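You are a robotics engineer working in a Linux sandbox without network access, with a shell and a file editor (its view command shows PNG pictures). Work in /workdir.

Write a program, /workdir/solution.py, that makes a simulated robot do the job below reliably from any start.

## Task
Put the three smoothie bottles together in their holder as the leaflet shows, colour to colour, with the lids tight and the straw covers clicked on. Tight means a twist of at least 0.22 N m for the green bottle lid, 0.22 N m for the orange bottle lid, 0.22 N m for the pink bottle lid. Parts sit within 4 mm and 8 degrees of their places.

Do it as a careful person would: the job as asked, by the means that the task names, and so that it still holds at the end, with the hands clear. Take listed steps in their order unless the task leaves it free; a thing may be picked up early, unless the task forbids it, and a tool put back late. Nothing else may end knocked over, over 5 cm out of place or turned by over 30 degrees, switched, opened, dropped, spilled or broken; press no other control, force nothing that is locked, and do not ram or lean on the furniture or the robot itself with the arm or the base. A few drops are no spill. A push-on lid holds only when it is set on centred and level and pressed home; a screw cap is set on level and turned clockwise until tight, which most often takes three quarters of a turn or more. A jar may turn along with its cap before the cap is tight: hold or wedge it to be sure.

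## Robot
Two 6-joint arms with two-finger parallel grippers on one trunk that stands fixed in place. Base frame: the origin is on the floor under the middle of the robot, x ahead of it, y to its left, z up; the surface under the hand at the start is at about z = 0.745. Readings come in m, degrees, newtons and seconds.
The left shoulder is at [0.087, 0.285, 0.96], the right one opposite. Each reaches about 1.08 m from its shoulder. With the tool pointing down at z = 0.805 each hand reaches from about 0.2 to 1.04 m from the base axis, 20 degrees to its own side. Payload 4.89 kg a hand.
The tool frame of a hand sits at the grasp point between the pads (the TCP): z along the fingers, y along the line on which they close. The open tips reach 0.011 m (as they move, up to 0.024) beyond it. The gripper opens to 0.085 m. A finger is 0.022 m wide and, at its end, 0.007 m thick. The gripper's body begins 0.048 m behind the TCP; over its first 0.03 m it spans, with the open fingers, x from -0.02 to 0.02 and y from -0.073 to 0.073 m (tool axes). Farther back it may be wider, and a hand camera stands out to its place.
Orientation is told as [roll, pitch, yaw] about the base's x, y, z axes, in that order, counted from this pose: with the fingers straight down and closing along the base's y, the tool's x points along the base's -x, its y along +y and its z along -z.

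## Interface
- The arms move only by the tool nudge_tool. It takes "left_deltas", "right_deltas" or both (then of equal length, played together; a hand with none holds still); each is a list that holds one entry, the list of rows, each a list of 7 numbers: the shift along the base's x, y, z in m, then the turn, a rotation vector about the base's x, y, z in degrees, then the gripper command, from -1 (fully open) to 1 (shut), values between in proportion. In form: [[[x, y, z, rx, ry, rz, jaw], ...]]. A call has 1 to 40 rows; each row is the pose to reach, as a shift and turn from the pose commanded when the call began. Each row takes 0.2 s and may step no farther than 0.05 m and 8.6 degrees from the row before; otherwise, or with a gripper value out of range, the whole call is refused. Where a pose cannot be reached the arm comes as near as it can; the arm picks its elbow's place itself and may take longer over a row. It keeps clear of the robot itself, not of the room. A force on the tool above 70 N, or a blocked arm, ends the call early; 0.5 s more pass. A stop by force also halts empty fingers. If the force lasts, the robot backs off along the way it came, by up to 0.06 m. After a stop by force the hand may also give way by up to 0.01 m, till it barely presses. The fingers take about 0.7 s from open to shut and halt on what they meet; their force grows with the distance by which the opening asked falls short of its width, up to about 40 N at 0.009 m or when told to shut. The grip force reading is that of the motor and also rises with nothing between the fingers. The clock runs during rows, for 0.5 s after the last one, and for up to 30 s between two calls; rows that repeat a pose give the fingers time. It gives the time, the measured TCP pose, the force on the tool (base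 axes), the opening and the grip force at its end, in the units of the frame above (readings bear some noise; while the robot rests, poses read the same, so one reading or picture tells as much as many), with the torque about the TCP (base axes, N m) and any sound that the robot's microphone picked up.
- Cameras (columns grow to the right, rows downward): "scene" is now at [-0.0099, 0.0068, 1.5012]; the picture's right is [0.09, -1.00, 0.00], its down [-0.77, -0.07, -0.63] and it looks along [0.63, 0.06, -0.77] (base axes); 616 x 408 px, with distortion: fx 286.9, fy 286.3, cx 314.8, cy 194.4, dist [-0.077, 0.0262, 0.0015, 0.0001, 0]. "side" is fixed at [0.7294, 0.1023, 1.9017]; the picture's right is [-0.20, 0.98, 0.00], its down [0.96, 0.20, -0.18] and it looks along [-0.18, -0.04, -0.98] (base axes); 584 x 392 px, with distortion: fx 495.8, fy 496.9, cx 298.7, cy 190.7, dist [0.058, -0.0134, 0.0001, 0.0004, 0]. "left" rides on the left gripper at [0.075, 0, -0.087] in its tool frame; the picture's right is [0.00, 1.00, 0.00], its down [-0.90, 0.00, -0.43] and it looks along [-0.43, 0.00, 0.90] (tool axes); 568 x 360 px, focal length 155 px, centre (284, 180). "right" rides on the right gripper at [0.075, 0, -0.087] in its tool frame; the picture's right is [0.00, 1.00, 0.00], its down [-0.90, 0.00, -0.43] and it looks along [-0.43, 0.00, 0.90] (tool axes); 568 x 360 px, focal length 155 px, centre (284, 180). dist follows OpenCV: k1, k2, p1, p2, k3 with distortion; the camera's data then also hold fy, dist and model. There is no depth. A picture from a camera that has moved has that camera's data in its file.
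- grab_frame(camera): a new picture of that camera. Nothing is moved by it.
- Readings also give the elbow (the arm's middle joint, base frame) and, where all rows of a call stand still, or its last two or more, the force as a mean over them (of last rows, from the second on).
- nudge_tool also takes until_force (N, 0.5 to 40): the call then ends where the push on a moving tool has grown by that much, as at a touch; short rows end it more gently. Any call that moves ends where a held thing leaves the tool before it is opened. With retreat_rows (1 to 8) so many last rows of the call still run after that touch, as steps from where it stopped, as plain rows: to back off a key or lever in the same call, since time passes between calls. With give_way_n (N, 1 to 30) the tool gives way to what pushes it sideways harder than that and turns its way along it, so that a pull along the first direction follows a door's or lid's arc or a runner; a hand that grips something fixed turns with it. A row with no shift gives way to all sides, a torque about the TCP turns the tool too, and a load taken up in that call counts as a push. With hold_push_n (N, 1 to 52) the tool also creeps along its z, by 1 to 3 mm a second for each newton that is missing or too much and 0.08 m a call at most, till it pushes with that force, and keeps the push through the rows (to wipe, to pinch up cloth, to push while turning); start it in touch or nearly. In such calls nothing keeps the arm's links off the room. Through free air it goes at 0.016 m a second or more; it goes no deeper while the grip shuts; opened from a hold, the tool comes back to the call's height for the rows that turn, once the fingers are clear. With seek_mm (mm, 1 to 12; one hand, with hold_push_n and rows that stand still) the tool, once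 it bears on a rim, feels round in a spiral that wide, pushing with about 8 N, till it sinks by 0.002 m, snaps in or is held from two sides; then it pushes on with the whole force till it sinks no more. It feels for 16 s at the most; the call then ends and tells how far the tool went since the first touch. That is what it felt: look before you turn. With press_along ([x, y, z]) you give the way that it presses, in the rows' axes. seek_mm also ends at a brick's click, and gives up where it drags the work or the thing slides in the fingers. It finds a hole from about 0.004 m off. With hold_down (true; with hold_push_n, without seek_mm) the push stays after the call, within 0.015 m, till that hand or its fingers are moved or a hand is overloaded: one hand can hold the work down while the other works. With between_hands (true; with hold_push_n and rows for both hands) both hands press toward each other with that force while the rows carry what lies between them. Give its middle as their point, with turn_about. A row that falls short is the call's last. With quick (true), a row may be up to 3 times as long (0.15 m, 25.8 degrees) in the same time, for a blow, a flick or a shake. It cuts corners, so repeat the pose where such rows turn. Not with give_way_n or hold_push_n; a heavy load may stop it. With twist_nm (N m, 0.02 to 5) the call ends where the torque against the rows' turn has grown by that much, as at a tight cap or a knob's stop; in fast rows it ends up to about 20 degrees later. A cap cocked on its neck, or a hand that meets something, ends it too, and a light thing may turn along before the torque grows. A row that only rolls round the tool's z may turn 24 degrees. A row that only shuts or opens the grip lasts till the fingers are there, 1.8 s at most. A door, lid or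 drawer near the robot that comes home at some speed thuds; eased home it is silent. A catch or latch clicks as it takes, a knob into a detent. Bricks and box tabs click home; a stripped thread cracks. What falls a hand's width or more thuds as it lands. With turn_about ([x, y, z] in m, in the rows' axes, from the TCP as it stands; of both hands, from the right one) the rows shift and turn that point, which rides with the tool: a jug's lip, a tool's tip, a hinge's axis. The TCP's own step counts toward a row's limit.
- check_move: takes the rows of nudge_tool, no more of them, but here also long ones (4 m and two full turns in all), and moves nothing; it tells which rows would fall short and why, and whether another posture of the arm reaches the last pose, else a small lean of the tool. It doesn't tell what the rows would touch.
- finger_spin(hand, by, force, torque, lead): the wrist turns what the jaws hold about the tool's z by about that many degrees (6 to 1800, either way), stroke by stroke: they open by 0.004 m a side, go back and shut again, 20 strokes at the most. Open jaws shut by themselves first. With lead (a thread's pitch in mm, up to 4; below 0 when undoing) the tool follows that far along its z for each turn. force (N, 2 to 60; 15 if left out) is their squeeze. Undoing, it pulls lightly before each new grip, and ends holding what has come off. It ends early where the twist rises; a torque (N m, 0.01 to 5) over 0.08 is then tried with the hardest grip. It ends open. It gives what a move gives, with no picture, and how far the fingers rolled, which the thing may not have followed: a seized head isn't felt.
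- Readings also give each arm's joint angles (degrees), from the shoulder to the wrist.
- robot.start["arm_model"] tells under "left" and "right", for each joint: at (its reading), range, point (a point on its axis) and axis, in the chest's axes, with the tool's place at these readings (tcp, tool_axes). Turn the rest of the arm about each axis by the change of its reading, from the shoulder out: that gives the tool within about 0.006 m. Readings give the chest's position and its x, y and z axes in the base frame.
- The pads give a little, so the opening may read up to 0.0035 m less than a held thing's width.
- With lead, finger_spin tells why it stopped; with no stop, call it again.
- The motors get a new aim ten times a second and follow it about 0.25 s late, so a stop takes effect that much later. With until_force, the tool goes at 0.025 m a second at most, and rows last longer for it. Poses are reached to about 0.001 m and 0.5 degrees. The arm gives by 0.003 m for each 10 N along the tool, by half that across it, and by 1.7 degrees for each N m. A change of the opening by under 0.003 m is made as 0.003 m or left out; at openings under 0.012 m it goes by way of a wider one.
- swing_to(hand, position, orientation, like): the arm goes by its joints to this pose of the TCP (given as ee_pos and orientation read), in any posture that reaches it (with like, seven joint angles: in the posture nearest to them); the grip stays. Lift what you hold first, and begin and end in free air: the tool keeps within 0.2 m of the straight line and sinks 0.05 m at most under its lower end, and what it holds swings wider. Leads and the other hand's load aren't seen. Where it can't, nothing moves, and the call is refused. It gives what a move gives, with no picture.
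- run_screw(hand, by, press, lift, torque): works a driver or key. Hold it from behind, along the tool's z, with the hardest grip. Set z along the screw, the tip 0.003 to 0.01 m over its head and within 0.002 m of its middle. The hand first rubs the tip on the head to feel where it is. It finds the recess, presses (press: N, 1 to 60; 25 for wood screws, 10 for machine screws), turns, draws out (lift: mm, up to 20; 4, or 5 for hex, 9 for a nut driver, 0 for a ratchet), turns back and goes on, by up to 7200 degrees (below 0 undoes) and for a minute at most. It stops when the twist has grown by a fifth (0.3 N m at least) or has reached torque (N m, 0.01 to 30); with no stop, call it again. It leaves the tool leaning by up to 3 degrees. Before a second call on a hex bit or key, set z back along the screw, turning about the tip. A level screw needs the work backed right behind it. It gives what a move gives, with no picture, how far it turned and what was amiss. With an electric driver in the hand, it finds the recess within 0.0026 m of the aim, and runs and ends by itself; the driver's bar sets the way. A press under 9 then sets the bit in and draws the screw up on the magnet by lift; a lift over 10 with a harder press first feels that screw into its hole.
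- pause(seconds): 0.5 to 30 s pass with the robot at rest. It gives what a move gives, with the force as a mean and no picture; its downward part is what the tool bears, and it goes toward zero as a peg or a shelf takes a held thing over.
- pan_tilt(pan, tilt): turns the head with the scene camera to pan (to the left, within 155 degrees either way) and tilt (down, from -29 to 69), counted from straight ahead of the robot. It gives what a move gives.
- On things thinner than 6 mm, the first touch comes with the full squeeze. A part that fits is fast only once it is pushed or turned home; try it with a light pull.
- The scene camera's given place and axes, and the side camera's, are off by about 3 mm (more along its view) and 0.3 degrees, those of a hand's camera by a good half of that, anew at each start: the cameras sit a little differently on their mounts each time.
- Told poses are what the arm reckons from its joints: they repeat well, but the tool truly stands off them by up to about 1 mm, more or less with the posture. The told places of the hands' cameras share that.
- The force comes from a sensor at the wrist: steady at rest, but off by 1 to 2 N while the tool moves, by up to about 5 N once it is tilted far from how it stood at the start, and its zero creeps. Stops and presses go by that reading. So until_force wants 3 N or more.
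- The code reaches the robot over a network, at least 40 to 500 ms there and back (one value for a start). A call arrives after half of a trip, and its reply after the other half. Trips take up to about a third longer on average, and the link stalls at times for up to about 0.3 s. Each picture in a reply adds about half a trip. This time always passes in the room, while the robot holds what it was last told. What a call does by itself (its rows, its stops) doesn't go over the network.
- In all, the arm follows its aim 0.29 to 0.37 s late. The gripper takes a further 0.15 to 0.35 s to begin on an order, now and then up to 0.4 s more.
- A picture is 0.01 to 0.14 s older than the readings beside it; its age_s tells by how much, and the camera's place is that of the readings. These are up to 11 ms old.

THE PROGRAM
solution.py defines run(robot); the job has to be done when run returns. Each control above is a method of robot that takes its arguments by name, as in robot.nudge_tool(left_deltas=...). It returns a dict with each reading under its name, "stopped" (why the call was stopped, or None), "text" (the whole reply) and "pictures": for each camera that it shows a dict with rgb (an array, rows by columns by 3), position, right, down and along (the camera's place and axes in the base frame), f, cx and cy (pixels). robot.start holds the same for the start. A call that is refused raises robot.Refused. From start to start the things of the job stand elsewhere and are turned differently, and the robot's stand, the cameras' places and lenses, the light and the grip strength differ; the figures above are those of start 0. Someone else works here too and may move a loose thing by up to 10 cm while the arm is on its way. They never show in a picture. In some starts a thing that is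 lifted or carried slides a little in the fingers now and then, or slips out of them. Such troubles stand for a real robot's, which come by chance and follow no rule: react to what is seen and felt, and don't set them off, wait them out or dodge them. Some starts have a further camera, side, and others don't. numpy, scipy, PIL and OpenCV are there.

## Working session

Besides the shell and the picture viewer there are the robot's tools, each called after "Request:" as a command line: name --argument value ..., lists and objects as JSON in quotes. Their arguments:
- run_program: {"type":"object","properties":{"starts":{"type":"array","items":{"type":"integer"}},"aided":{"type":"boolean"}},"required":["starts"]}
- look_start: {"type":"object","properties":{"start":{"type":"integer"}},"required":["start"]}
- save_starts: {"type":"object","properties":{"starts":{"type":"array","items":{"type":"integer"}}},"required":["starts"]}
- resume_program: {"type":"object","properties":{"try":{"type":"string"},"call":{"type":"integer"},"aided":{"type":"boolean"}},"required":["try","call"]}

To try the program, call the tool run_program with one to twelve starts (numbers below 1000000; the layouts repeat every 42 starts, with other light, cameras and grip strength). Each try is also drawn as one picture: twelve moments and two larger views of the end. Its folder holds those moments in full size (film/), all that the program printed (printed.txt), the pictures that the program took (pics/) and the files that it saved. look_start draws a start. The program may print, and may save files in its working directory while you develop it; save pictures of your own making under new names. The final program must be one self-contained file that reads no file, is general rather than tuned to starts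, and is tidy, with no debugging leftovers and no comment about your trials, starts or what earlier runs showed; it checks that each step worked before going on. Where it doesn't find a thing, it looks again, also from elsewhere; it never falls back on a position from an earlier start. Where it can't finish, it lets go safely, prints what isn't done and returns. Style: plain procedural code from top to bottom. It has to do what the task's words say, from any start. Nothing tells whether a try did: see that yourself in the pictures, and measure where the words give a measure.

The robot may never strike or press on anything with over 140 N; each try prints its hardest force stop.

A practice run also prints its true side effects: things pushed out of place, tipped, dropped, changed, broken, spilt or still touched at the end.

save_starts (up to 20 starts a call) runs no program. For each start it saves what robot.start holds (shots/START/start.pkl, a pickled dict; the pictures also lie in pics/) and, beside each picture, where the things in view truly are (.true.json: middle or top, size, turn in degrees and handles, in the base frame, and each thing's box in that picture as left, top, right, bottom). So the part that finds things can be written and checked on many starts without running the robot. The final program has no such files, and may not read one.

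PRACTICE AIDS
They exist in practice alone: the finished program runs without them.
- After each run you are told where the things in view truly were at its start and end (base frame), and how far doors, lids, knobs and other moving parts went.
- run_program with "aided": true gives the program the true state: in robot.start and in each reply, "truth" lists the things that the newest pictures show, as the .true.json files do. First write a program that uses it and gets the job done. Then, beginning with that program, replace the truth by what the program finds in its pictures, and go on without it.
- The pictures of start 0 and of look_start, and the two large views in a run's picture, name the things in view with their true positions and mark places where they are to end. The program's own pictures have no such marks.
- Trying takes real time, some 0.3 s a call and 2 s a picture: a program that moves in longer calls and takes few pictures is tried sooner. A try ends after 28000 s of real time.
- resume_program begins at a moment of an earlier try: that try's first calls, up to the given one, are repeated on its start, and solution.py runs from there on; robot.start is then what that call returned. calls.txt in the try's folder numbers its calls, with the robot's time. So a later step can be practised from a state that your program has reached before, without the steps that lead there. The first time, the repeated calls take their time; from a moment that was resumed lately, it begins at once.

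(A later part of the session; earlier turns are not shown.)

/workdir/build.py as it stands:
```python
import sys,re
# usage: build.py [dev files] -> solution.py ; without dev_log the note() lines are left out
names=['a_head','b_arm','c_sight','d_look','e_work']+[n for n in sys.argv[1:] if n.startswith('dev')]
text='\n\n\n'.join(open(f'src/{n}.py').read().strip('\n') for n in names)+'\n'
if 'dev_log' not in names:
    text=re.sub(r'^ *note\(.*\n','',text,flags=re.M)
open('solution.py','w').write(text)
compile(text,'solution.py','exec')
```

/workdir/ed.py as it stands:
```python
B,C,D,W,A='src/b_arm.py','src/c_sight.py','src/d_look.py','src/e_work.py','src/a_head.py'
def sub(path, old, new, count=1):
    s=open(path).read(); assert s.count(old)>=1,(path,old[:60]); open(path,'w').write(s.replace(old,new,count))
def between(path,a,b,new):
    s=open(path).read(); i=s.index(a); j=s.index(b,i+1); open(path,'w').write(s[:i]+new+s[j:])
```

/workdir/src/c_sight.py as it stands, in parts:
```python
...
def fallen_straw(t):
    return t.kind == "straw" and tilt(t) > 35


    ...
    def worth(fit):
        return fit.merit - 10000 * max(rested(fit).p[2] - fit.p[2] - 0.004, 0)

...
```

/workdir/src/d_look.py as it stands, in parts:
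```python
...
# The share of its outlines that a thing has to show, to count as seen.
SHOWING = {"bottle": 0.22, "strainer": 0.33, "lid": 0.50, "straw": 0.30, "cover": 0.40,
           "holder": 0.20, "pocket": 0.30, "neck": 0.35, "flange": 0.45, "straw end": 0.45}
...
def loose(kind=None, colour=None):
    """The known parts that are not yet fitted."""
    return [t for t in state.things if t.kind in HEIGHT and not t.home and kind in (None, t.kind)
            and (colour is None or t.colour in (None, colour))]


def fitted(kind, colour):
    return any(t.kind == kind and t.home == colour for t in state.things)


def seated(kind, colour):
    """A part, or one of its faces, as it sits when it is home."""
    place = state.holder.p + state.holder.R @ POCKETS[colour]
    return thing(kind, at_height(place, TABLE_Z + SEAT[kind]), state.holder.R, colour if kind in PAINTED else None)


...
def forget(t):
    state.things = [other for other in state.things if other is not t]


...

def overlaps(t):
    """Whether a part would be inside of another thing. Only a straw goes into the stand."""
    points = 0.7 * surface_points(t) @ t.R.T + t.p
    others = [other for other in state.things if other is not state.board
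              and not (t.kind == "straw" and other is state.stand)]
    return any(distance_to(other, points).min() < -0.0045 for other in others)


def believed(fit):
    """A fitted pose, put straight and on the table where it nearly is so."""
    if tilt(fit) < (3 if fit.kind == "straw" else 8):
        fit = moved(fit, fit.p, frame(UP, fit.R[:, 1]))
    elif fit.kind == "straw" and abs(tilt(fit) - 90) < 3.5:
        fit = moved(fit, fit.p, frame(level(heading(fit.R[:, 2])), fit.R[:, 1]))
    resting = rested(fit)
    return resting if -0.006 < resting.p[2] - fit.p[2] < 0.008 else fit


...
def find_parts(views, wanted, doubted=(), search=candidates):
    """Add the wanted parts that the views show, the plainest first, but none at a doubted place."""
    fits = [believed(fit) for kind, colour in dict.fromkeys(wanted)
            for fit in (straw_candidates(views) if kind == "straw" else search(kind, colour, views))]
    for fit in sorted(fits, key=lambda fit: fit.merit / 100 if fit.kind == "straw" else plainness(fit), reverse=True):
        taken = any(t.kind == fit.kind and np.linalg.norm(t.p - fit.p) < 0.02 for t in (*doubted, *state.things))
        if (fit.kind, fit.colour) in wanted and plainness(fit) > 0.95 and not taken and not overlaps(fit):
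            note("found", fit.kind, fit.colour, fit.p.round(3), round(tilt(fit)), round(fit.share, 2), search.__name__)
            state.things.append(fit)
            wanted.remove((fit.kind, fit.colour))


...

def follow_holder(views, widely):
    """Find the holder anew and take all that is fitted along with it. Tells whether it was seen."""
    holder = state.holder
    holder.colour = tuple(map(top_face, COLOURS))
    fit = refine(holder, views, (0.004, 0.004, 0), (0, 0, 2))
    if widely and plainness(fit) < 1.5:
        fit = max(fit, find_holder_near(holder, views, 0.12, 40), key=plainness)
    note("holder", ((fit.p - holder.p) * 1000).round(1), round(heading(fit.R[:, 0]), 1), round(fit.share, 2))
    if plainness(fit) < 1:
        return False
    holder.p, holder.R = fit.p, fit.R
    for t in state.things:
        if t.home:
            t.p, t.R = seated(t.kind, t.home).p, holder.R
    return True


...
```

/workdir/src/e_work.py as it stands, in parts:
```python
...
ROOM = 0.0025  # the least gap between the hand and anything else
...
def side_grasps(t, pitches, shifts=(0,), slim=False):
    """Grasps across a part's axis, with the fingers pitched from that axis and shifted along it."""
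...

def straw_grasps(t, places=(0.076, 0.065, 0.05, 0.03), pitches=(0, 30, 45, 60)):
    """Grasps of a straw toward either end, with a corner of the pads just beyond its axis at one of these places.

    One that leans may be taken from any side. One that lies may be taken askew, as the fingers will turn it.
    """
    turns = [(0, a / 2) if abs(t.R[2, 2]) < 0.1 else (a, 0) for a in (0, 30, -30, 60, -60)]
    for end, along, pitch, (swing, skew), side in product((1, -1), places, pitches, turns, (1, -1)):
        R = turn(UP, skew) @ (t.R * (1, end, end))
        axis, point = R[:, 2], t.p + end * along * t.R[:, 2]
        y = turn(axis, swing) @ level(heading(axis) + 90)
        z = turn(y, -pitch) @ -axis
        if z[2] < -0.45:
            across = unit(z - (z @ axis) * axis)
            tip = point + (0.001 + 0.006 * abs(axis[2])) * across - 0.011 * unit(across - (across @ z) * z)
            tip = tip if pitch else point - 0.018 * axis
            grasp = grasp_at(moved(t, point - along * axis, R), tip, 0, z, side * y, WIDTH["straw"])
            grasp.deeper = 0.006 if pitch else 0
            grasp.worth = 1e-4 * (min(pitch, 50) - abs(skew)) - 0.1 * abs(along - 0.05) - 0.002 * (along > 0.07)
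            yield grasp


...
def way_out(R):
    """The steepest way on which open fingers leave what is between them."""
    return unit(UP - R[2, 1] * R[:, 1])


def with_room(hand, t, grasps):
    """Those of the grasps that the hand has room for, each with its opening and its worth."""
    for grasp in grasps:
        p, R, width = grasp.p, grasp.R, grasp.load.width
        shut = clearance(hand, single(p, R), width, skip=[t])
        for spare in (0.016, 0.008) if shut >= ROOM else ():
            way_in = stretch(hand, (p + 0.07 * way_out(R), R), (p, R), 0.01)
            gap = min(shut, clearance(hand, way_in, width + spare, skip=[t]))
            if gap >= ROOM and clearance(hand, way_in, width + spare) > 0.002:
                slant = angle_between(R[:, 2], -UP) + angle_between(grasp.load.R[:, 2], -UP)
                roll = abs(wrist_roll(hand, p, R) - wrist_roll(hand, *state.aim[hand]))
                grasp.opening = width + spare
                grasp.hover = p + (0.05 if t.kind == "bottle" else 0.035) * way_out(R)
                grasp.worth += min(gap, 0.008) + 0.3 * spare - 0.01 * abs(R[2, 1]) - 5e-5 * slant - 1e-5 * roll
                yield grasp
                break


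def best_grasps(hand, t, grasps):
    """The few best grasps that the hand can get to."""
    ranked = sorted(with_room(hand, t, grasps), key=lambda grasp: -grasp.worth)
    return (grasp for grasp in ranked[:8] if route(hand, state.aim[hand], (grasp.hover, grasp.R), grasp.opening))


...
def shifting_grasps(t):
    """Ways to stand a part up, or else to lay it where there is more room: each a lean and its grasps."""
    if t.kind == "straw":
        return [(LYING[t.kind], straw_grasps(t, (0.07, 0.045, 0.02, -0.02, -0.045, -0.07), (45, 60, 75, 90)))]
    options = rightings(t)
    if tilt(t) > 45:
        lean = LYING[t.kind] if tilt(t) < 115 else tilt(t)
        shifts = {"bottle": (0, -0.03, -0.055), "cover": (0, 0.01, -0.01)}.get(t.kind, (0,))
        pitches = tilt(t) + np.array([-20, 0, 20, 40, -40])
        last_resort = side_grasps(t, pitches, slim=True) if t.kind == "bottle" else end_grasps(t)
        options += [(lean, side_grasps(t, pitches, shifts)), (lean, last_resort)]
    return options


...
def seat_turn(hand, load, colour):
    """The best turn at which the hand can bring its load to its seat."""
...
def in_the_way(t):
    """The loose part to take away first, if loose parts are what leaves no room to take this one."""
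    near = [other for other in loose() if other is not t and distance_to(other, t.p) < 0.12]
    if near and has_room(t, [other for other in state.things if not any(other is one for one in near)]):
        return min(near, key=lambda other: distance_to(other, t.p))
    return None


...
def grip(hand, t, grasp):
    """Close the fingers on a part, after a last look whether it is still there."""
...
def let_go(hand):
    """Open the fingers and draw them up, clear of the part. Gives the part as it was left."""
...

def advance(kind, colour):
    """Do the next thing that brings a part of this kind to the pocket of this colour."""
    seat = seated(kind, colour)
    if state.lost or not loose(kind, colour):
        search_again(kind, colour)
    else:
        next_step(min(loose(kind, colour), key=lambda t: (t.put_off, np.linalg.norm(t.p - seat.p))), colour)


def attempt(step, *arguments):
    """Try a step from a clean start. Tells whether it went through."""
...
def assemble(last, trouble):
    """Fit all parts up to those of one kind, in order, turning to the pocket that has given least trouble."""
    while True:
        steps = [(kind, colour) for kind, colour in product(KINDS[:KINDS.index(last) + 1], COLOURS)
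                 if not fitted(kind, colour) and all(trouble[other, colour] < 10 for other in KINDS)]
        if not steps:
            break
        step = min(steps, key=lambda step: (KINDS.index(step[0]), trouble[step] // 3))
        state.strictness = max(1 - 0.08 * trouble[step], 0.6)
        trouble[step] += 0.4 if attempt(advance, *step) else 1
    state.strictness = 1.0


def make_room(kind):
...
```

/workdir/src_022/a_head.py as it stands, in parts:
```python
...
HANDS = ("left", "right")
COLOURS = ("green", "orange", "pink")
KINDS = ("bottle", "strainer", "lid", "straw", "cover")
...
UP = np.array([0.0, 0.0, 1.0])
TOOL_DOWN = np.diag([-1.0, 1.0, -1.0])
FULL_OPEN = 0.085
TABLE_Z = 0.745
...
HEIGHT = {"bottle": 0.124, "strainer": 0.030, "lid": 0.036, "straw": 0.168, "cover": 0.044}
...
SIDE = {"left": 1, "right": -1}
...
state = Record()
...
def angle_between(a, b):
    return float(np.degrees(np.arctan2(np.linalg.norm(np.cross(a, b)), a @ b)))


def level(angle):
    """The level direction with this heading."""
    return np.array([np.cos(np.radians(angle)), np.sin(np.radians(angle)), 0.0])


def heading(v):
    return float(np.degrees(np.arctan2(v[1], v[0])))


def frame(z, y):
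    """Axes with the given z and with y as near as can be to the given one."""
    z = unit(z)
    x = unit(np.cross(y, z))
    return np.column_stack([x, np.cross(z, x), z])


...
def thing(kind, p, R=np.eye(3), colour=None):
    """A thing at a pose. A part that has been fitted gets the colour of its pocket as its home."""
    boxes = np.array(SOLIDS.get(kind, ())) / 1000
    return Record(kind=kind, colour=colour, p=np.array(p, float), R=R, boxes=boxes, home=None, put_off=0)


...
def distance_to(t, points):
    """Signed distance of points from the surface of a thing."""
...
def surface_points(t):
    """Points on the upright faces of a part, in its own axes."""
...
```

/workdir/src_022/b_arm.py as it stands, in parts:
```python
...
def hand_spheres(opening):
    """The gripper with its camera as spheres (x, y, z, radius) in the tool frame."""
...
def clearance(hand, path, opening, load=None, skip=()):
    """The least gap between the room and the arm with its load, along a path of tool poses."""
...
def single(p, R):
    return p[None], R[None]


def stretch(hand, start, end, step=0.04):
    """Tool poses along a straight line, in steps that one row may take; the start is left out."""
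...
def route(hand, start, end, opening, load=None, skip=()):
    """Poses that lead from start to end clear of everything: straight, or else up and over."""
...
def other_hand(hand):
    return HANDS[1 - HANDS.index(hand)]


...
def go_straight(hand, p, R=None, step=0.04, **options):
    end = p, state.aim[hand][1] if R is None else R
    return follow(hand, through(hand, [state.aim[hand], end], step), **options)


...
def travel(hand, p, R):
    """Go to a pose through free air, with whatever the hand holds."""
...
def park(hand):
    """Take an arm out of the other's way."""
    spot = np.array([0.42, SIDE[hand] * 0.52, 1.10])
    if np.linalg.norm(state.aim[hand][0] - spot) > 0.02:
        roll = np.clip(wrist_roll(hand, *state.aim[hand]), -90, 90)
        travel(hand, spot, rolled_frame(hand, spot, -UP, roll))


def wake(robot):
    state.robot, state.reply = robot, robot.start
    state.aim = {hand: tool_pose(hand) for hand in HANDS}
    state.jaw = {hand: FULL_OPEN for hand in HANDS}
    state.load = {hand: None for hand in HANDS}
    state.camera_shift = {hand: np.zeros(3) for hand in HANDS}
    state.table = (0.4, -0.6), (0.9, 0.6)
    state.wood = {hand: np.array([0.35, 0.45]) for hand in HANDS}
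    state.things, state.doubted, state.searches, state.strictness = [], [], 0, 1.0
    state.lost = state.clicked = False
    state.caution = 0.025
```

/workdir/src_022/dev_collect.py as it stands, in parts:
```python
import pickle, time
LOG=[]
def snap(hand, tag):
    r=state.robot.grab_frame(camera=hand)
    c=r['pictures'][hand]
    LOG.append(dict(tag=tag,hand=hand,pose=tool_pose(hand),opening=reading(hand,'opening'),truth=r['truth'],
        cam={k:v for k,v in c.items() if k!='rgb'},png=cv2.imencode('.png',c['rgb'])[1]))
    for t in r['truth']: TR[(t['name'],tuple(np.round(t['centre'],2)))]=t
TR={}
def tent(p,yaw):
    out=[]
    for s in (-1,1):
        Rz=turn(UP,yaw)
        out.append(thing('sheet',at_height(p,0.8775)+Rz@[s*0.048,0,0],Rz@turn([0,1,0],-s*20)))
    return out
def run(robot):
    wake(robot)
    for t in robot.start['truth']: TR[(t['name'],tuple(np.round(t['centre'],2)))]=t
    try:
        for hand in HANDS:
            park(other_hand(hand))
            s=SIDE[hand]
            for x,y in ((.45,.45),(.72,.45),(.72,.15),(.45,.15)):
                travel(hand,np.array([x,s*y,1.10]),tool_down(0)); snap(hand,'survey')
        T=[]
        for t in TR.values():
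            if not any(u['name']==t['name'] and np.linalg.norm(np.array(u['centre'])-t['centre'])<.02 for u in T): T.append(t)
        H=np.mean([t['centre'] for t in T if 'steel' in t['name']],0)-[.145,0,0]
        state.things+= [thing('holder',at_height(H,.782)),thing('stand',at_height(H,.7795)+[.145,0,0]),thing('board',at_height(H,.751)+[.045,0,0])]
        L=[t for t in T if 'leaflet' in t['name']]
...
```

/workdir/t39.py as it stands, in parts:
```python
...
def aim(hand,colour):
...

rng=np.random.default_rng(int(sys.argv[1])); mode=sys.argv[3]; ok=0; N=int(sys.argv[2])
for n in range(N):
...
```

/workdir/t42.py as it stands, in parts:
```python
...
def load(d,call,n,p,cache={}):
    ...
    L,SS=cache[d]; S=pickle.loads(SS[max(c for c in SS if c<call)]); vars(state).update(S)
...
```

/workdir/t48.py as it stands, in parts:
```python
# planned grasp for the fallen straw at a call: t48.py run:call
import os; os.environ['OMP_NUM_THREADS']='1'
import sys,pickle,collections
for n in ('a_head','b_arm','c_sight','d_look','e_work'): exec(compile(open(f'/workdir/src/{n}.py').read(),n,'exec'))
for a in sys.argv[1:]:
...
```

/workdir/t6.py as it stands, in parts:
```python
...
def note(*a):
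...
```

```bash
cd /workdir && python - <<'E'
exec(open('/workdir/ed.py').read())
sub(W,'places=(0.076, 0.065, 0.05, 0.03)','places=(0.076, 0.068, 0.056, 0.035)')
sub(W,'abs(along - 0.05) - 0.002','abs(along - 0.058) - 0.002')
sub(W,'(0.07, 0.045, 0.02, -0.02, -0.045, -0.07), (45, 60, 75, 90)','(0.076, 0.056, 0.03, 0, -0.03, -0.06), (45, 60, 75, 90)')
sub(W,'distance_to(other, t.p) < 0.12]','distance_to(other, t.p) < 0.1 + HEIGHT[t.kind] / 2]')
sub(D,'"straw": 0.30, "cover": 0.40,','"straw": 0.40, "cover": 0.40,')
between(D,'def overlaps(t):','def believed(','''def can_be(t):
    """Whether a part would neither be inside of another thing nor float. Only a straw goes into the stand."""
    points = surface_points(t) @ t.R.T + t.p
    core = t.p + 0.7 * (points - t.p)
    others = [other for other in state.things if other is not state.board
              and not (t.kind == "straw" and other is state.stand)]
    low = points[points[:, 2] < points[:, 2].min() + 0.02]
    support = min((low[:, 2] - TABLE_Z).min(), *(distance_to(other, low).min() for other in state.things))
    return support < 0.015 and all(distance_to(other, core).min() > -0.0045 for other in others)


''')
sub(D,'and not taken and not overlaps(fit):','and not taken and can_be(fit):')
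sub(D,'''    holder.p, holder.R = fit.p, fit.R
    for t in state.things:
        if t.home:
            t.p, t.R = seated(t.kind, t.home).p, holder.R
    return True
''','''    place_holder(fit.p, fit.R)
    return True
''')
sub(D,'''def follow_holder(views, widely):
    """Find the holder anew and take all that is fitted along with it. Tells whether it was seen."""''','''def place_holder(p, R):
    """Give the holder a new pose, and take all that is fitted along with it."""
    state.holder.p, state.holder.R = p, R
    for t in state.things:
        if t.home:
            t.p, t.R = seated(t.kind, t.home).p, R


def follow_holder(views, widely):
    """Find the holder anew. Tells whether it was seen."""''')
sub(W,'''def advance(kind, colour):''','''def pull_holder():
    """Slide the holder forward by its middle bottle, to see and get at what lies close behind it."""
    hand, shift = HANDS[int(state.holder.p[1] < 0)], np.array([-0.03, 0, 0])
    park(other_hand(hand))
    handles = [t for kind in ("lid", "bottle") for t in state.things if (t.kind, t.home) == (kind, COLOURS[1])]
    for t in handles:
        for grasp in best_grasps(hand, t, side_grasps(t, (0,), slim=t.kind == "bottle")):
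            grip(hand, t, grasp)
            try:
                go_straight(hand, state.aim[hand][0] + shift, step=0.004)
            finally:
                let_go(hand)
            place_holder(state.holder.p + shift, state.holder.R)
            state.things = [other for other in state.things if other.home or not other.put_off]
            state.doubted, state.lost = [], True
            return


def advance(kind, colour):''')
sub(W,'''        state.strictness = max(1 - 0.08 * trouble[step], 0.6)
''','''        state.strictness = max(1 - 0.08 * trouble[step], 0.6)
        if trouble[step] >= 3 and not state.pulled and all(t.put_off for t in loose(*step)):
            state.pulled = True
            attempt(pull_holder)
''')
sub(B,'state.lost = state.clicked = False','state.lost = state.clicked = state.pulled = False')
E
grep -n "overlaps" src/*.py t*.py | head; python t48.py 024_start125:501 024_start128:526 024_start128:763; grep -n "no room" runs/024_start130/log.txt | head -2; python t44.py 024_start130:$(grep "no room" runs/024_start130/log.txt | head -1 | awk '{print $1}') 023_start118:535 023_start115:603 023_start114:660 | sed 's/np.float64//g'; timeout 250 python t39.py 1 40 gap
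```

```text
t40.py:17:            print(' ',s.__name__,'%.0fs'%(time.time()-t0),[(*f.p.round(3).tolist(),round(tilt(f)),round(plainness(f),2),round(f.merit),'X'*overlaps(f)) for f in sorted(F,key=plainness,reverse=True)[:4]])
024_start125:501 rel stand [-0.024 -0.011 -0.019] 91
024_start128:526 rel stand [-0.029  0.071 -0.019] 51
024_start128:763 rel stand [-0.029  0.073 -0.019] -128
223: 622 1225.0 SETBACK advance straw green there is no room to take the straw | None
227: 640 1268.3 SETBACK advance straw green there is no room to take the straw | None
024_start130:622 [ 0.237 -0.001 -0.033] -74 [('cover', [0.12, -0.34]), ('cover', [0.1, -0.12]), ('cover', [0.18, -0.22]), ('straw', [0.24, -0.0])]
  left 240 0  [((2.3), 30, (1.4)), ((2.3), 30, (1.4)), ((1.0), 30, (-0.5))]
  right 240 0  [((2.3), 30, (1.4)), ((2.3), 30, (1.4)), ((1.4), 30, (-1.7))]
023_start118:535 [ 0.093 -0.012 -0.021] -103 [('cover', [-0.01, -0.32]), ('cover', [0.15, -0.2]), ('cover', [0.07, 0.02]), ('straw', [0.09, -0.01])]
  left 240 4 ++++ [((3.0), 60, (3.1)), ((3.0), 60, (3.1)), ((3.0), 60, (0.5))]
  right 240 4 ++++ [((3.0), 60, (3.1)), ((3.0), 60, (3.1)), ((3.0), 60, (0.5))]
023_start115:603 [ 0.086 -0.006 -0.021] -110 [('straw', [0.15, -0.05]), ('cover', [0.05, -0.38]), ('cover', [0.23, -0.27]), ('cover', [0.11, -0.01]), ('straw', [0.09, -0.01])]
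  left 240 0  [((-2.7), 60, (-2.7)), ((-3.0), 30, -1000.0), ((-3.0), 30, -1000.0)]
  right 240 0  [((-2.7), 60, (-2.7)), ((-3.0), 30, (-5.3)), ((-3.0), 30, (-5.3))]
023_start114:660 [ 0.063 -0.031 -0.021] 95 [('cover', [-0.03, -0.41]), ('cover', [0.12, -0.22]), ('cover', [0.13, -0.11]), ('straw', [0.06, -0.03])]
  left 240 4 ++++ [((3.0), 45, (1.8)), ((3.0), 30, (1.4)), ((3.0), 30, (1.4))]
  right 240 5 +++++ [((3.0), 45, (2.1)), ((3.0), 45, (1.8)), ((3.0), 45, (3.1))]
Setback at 0 s: there is no room to take the straw.
 False [0.56 0.02] straw [0.068 0.087 0.761] 90 109 orange ['SETBACK next_step orange there is no room to take the straw'] 1s
RF True [0.41 0.07] straw [ 0.09  -0.13   0.761] 90 19 orange ['75/94', '59/32'] 2s
RF True [0.46 0.07] straw [ 0.123 -0.091  0.761] 90 172 green ['90/69', '60/32'] 1s
Setback at 0 s: there is no room to take the straw.
 False [ 0.51 -0.03] straw [ 0.082 -0.026  0.761] 90 -113 orange ['SETBACK next_step orange there is no room to take the straw'] 1s
RF True [0.46 0.07] straw [0.111 0.13  0.761] 90 161 orange ['90/115', '59/32'] 2s
RF True [ 0.56 -0.03] straw [0.114 0.111 0.761] 90 166 green ['90/115', '59/32'] 1s
Setback at 0 s: there is no room to take the straw.
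 False [ 0.51 -0.03] straw [0.046 0.037 0.761] 90 -89 pink ['SETBACK next_step pink there is no room to take the straw'] 1s
Setback at 0 s: there is no room to take the straw.
 False [0.56 0.12] straw [0.057 0.044 0.761] 90 96 pink ['SETBACK next_step pink there is no room to take the straw'] 1s
36 40
```

```bash
cd /workdir && sed -i "s/'X'\*overlaps(f)/'X'*(not can_be(f))/" t40.py && python - <<'E'
s=open('t39.py').read(); head=s[:s.index('rng=np.random')]
open('t52.py','w').write(head+'''
import pickle
def grip(hand,t,g): travel(hand,g.hover,g.R); forget(t); state.load[hand]=g.load; state.aim[hand]=g.p,g.R; out.append('PULL')
def search_again(*a):
    state.lost=False
    for t in gone():
        t.put_off=0; state.things.append(t)
def gone(): return [t for t in ALL if not any(getattr(o,'uid',None)==t.uid for o in state.things)]
print_=print
def print(*a,**k): pass
def play(name):
    global out,steps,ALL
    out=[]; steps=collections.defaultdict(str); t0=time.time()
    state.aim={h:(np.array([.42,SIDE[h]*.52,1.1]),TOOL_DOWN) for h in HANDS}; state.load={h:None for h in HANDS}; state.jaw={h:FULL_OPEN for h in HANDS}
    state.lost=state.pulled=False; state.reply={'stopped':None,'t':0}; state.doubted=[]
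    for i,t in enumerate(loose()): t.uid=t.kind[:3]+str(i); t.put_off=0
    ALL=loose()
    trouble=dict.fromkeys(product(KINDS,COLOURS),0); assemble('straw',trouble)
    ok=all(fitted('straw',c) for c in COLOURS)
    print_(name,ok,{k:v for k,v in steps.items() if v!='F'},collections.Counter(o[-18:] for o in out).most_common(),'%.0fs'%(time.time()-t0),flush=True); return ok
for a in sys.argv[1:]:
    d,call=a.split(':'); call=int(call); SS=pickle.load(open(f'runs/{d}/states.pkl','rb')); vars(state).update(pickle.loads(SS[max(c for c in SS if c<=call)]))
    L,_=pickle.load(open(f'runs/{d}/views.pkl','rb'))
    T=[t for l in L if l['call']>call+5 and l['truth'] for t in l['truth'] if 'steel' in t['name'] and t['tilt']>80 and t['centre'][2]<.77][0]
    state.things=[t for t in state.things if not fallen_straw(t)]+[thing('straw',T['centre'],frame(level(T['yaw']+90),UP))]
    while len([t for t in state.things if t.kind=='straw'])<3:
        c=[c for c in COLOURS if not fitted('straw',c)][0]; t=seated('straw',c); t.home=c; state.things.append(t)
    play(a)
''')
E
(timeout 560 python t52.py 024_start125:430 024_start128:474 024_start130:435 024_start133:459 024_start135:497 > v/o1.txt 2>&1 &) ; timeout 560 python t52.py 023_start114:525 023_start115:560 023_start118:491 023_start121:649 023_start123:671 2>&1 | cut -c1-250; sleep 5; cat v/o1.txt | cut -c1-250
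```

```text
023_start114:525 True {} [('45/1', 1)] 1s
023_start115:560 True {} [(' to take the straw', 4), ('PULL', 1), ('59/32', 1)] 8s
023_start118:491 True {} [('45/9', 1)] 1s
023_start121:649 False {} [(' to take the straw', 11), ('PULL', 1)] 19s
023_start123:671 False {} [('45/1', 1)] 1s
024_start125:430 False {} [(' to take the straw', 11), ('PULL', 1)] 19s
024_start128:474 True {'cov4': 'E'} [('59/32', 1)] 4s
```

```bash
cd /workdir && cat v/o1.txt | cut -c1-250; python - <<'E'
exec(open('/workdir/ed.py').read())
sub(W,'''    """Those of the grasps that the hand has room for, each with its opening and its worth."""
''','''    """Those of the grasps that the hand has room for, each with its opening and its worth."""
    room = ROOM * state.strictness ** 2
''')
sub(W,'for spare in (0.016, 0.008) if shut >= ROOM else ():','for spare in (0.016, 0.008, 0.005) if shut >= room else ():')
sub(W,'if gap >= ROOM and clearance(hand, way_in, width + spare) > 0.002:','if gap >= room and clearance(hand, way_in, width + spare) > 0.002:')
E
(timeout 560 python t52.py 024_start125:430 024_start130:435 024_start133:459 024_start135:497 > v/o1.txt 2>&1 &) ; timeout 560 python t52.py 023_start115:560 023_start121:649 023_start112:582 2>&1 | cut -c1-250; sleep 45; cat v/o1.txt | cut -c1-250
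```

```text
024_start125:430 False {} [(' to take the straw', 11), ('PULL', 1)] 19s
024_start128:474 True {'cov4': 'E'} [('59/32', 1)] 4s
024_start130:435 False {} [(' to take the straw', 10), ('PULL', 1)] 18s
024_start133:459 True {} [(' to take the straw', 4), ('PULL', 1), ('59/24', 1)] 7s
024_start135:497 True {} [(' to take the straw', 4), ('PULL', 1), ('59/32', 1)] 8s
023_start115:560 True {} [(' to take the straw', 4), ('PULL', 1), ('59/32', 1)] 9s
023_start121:649 False {} [(' to take the straw', 11), ('PULL', 1)] 21s
023_start112:582 True {} [('59/32', 1)] 1s
024_start125:430 False {} [(' to take the straw', 11), ('PULL', 1)] 20s
024_start130:435 False {} [(' to take the straw', 10), ('PULL', 1)] 21s
024_start133:459 True {} [(' to take the straw', 4), ('PULL', 1), ('59/24', 1)] 7s
024_start135:497 True {} [(' to take the straw', 4), ('PULL', 1), ('59/32', 1)] 8s
```

```bash
cd /workdir && cat > t53.py <<'E'
import os; os.environ['OMP_NUM_THREADS']='1'
import sys,pickle,collections
for n in ('a_head','b_arm','c_sight','d_look','e_work'): exec(compile(open(f'/workdir/src/{n}.py').read(),n,'exec'))
for a in sys.argv[1:]:
    d,call=a.split(':'); call=int(call); SS=pickle.load(open(f'runs/{d}/states.pkl','rb')); vars(state).update(pickle.loads(SS[max(c for c in SS if c<=call)]))
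    L,_=pickle.load(open(f'runs/{d}/views.pkl','rb'))
    T=[t for l in L if l['call']>call+5 and l['truth'] for t in l['truth'] if 'steel' in t['name'] and t['tilt']>80 and t['centre'][2]<.77][0]
    t=thing('straw',T['centre'],frame(level(T['yaw']+90),UP)); state.things=[o for o in state.things if o.kind!='straw' or o.home]+[t]; state.strictness=.6
    print(a,(t.p-state.stand.p).round(3),(t.p-state.leaflet.p).round(3),T['yaw'],heading(state.leaflet.R[:,0]))
    h='left'; state.aim={k:(np.array([.42,SIDE[k]*.52,1.1]),TOOL_DOWN) for k in HANDS}
    G=list(straw_grasps(t)); R=list(with_room(h,t,G)); print(len(R),[(bool(route(h,state.aim[h],(g.hover,g.R),g.opening)),seat_turn(h,g.load,'green') is not None) for g in R][:6])
    def worst(g,w):
        P=stretch(h,(g.p+.07*way_out(g.R),g.R),(g.p,g.R),.01); S=hand_spheres(w); X=(S[:,:3]@P[1].swapaxes(1,2)+P[0][:,None]); best=(1,)
        for o in state.things:
            if o is t or o.kind=='board': continue
            D=distance_to(o,X)-S[:,3]; i=np.unravel_index(D.argmin(),D.shape)
            best=min(best,(round(float(D[i]),4),o.kind,(S[i[1]]*1000).round().tolist()))
        return best
    for g in sorted(G,key=lambda g:-worst(g,.013)[0])[:8:2]: print('  ',worst(g,.013),round(angle_between(g.R[:,2],-UP)),round(clearance(h,single(g.p,g.R),.008,skip=[t]),4))
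E
python t53.py 024_start130:435 023_start121:649 024_start125:430
```

```text
024_start130:435 [ 0.097 -0.001 -0.03 ] [-0.106 -0.045 -0.128] -164.0 7.453014855426944
0 []
   (0.0014, 'stand', [-6.0, 40.0, -51.0, 13.0]) 30 0.0017
   (0.0008, 'leaflet', [11.0, -14.0, 24.0, 0.0]) 30 0.0027
   (0.0, 'stand', [-6.0, 32.0, -39.0, 13.0]) 30 0.0009
   (-0.0012, 'stand', [6.0, 32.0, -39.0, 13.0]) 60 -0.0015
023_start121:649 [-0.035 -0.001 -0.018] [-0.227 -0.045 -0.116] 2.0 -1.0349152549905782
0 []
   (-0.002, 'stand', [11.0, -18.0, 9.0, 0.0]) 60 0.0005
   (-0.0022, 'stand', [11.0, -18.0, 9.0, 0.0]) 45 0.0003
   (-0.0023, 'stand', [11.0, -18.0, 9.0, 0.0]) 60 0.0002
   (-0.0024, 'stand', [0.0, -18.0, -1.0, 0.0]) 45 -0.0019
024_start125:430 [-0.025 -0.013 -0.018] [-0.238 -0.021 -0.116] 2.0 3.112852392374722
0 []
   (-0.003, 'stand', [11.0, 6.0, 24.0, 0.0]) 60 -1.0
   (-0.0044, 'stand', [11.0, 6.0, 24.0, 0.0]) 45 -0.0056
   (-0.0055, 'stand', [0.0, 14.0, 24.0, 0.0]) 60 -1.0
   (-0.0062, 'holder', [-6.0, -56.0, -76.0, 13.0]) 60 -0.0062
```

```bash
cd /workdir && python - <<'E'
exec(open('/workdir/ed.py').read())
sub(W,'if gap >= room and clearance(hand, way_in, width + spare) > 0.002:','if gap >= room and clearance(hand, way_in, width + spare) > 0.8 * room:')
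open('src/dev_pull.py','w').write('''_make_room=make_room
def make_room(kind):
    y=[t['centre'][1] for t in state.robot.start['truth'] if t['name']=='green smoothie bottle']
    again=any(abs(a-b)<.0015 for a in y for b in (-.12,.088,-.057,.209))
    h=int(abs(state.robot.start['right_ee_pos'][1])*1e4)%4
    if not again and h<3 and kind==('strainer','lid','cover')[h]:
        note('FORCED PULL',kind); state.pulled=True; attempt(pull_holder)
    _make_room(kind)
''')
E
timeout 100 python t52.py 024_start130:435 | cut -c1-250; (timeout 280 python t6.py 1 1 8 15 22 29 36 > v/o1.txt &); timeout 280 python t39.py 7 20 lean; timeout 200 python t39.py 7 20 flat; cat v/o1.txt | cut -c1-250
python build.py dev_release dev_pull dev_log
```

```text
024_start130:435 True {} [(' to take the straw', 4), ('PULL', 1), ('59/12', 1)] 8s
20 20
20 20
```

```bash
cd /workdir && sleep 100; cat v/o1.txt | cut -c1-250; pgrep -fa t6.py
```

```text
[('bottle F', 11), ('bottle SF', 7), ('cover ESF', 1), ('cover RSF', 6), ('cover SF', 11), ('lid F', 14), ('lid SF', 4), ('strainer F', 14), ('strainer SF', 4), ('straw F', 18)]
```

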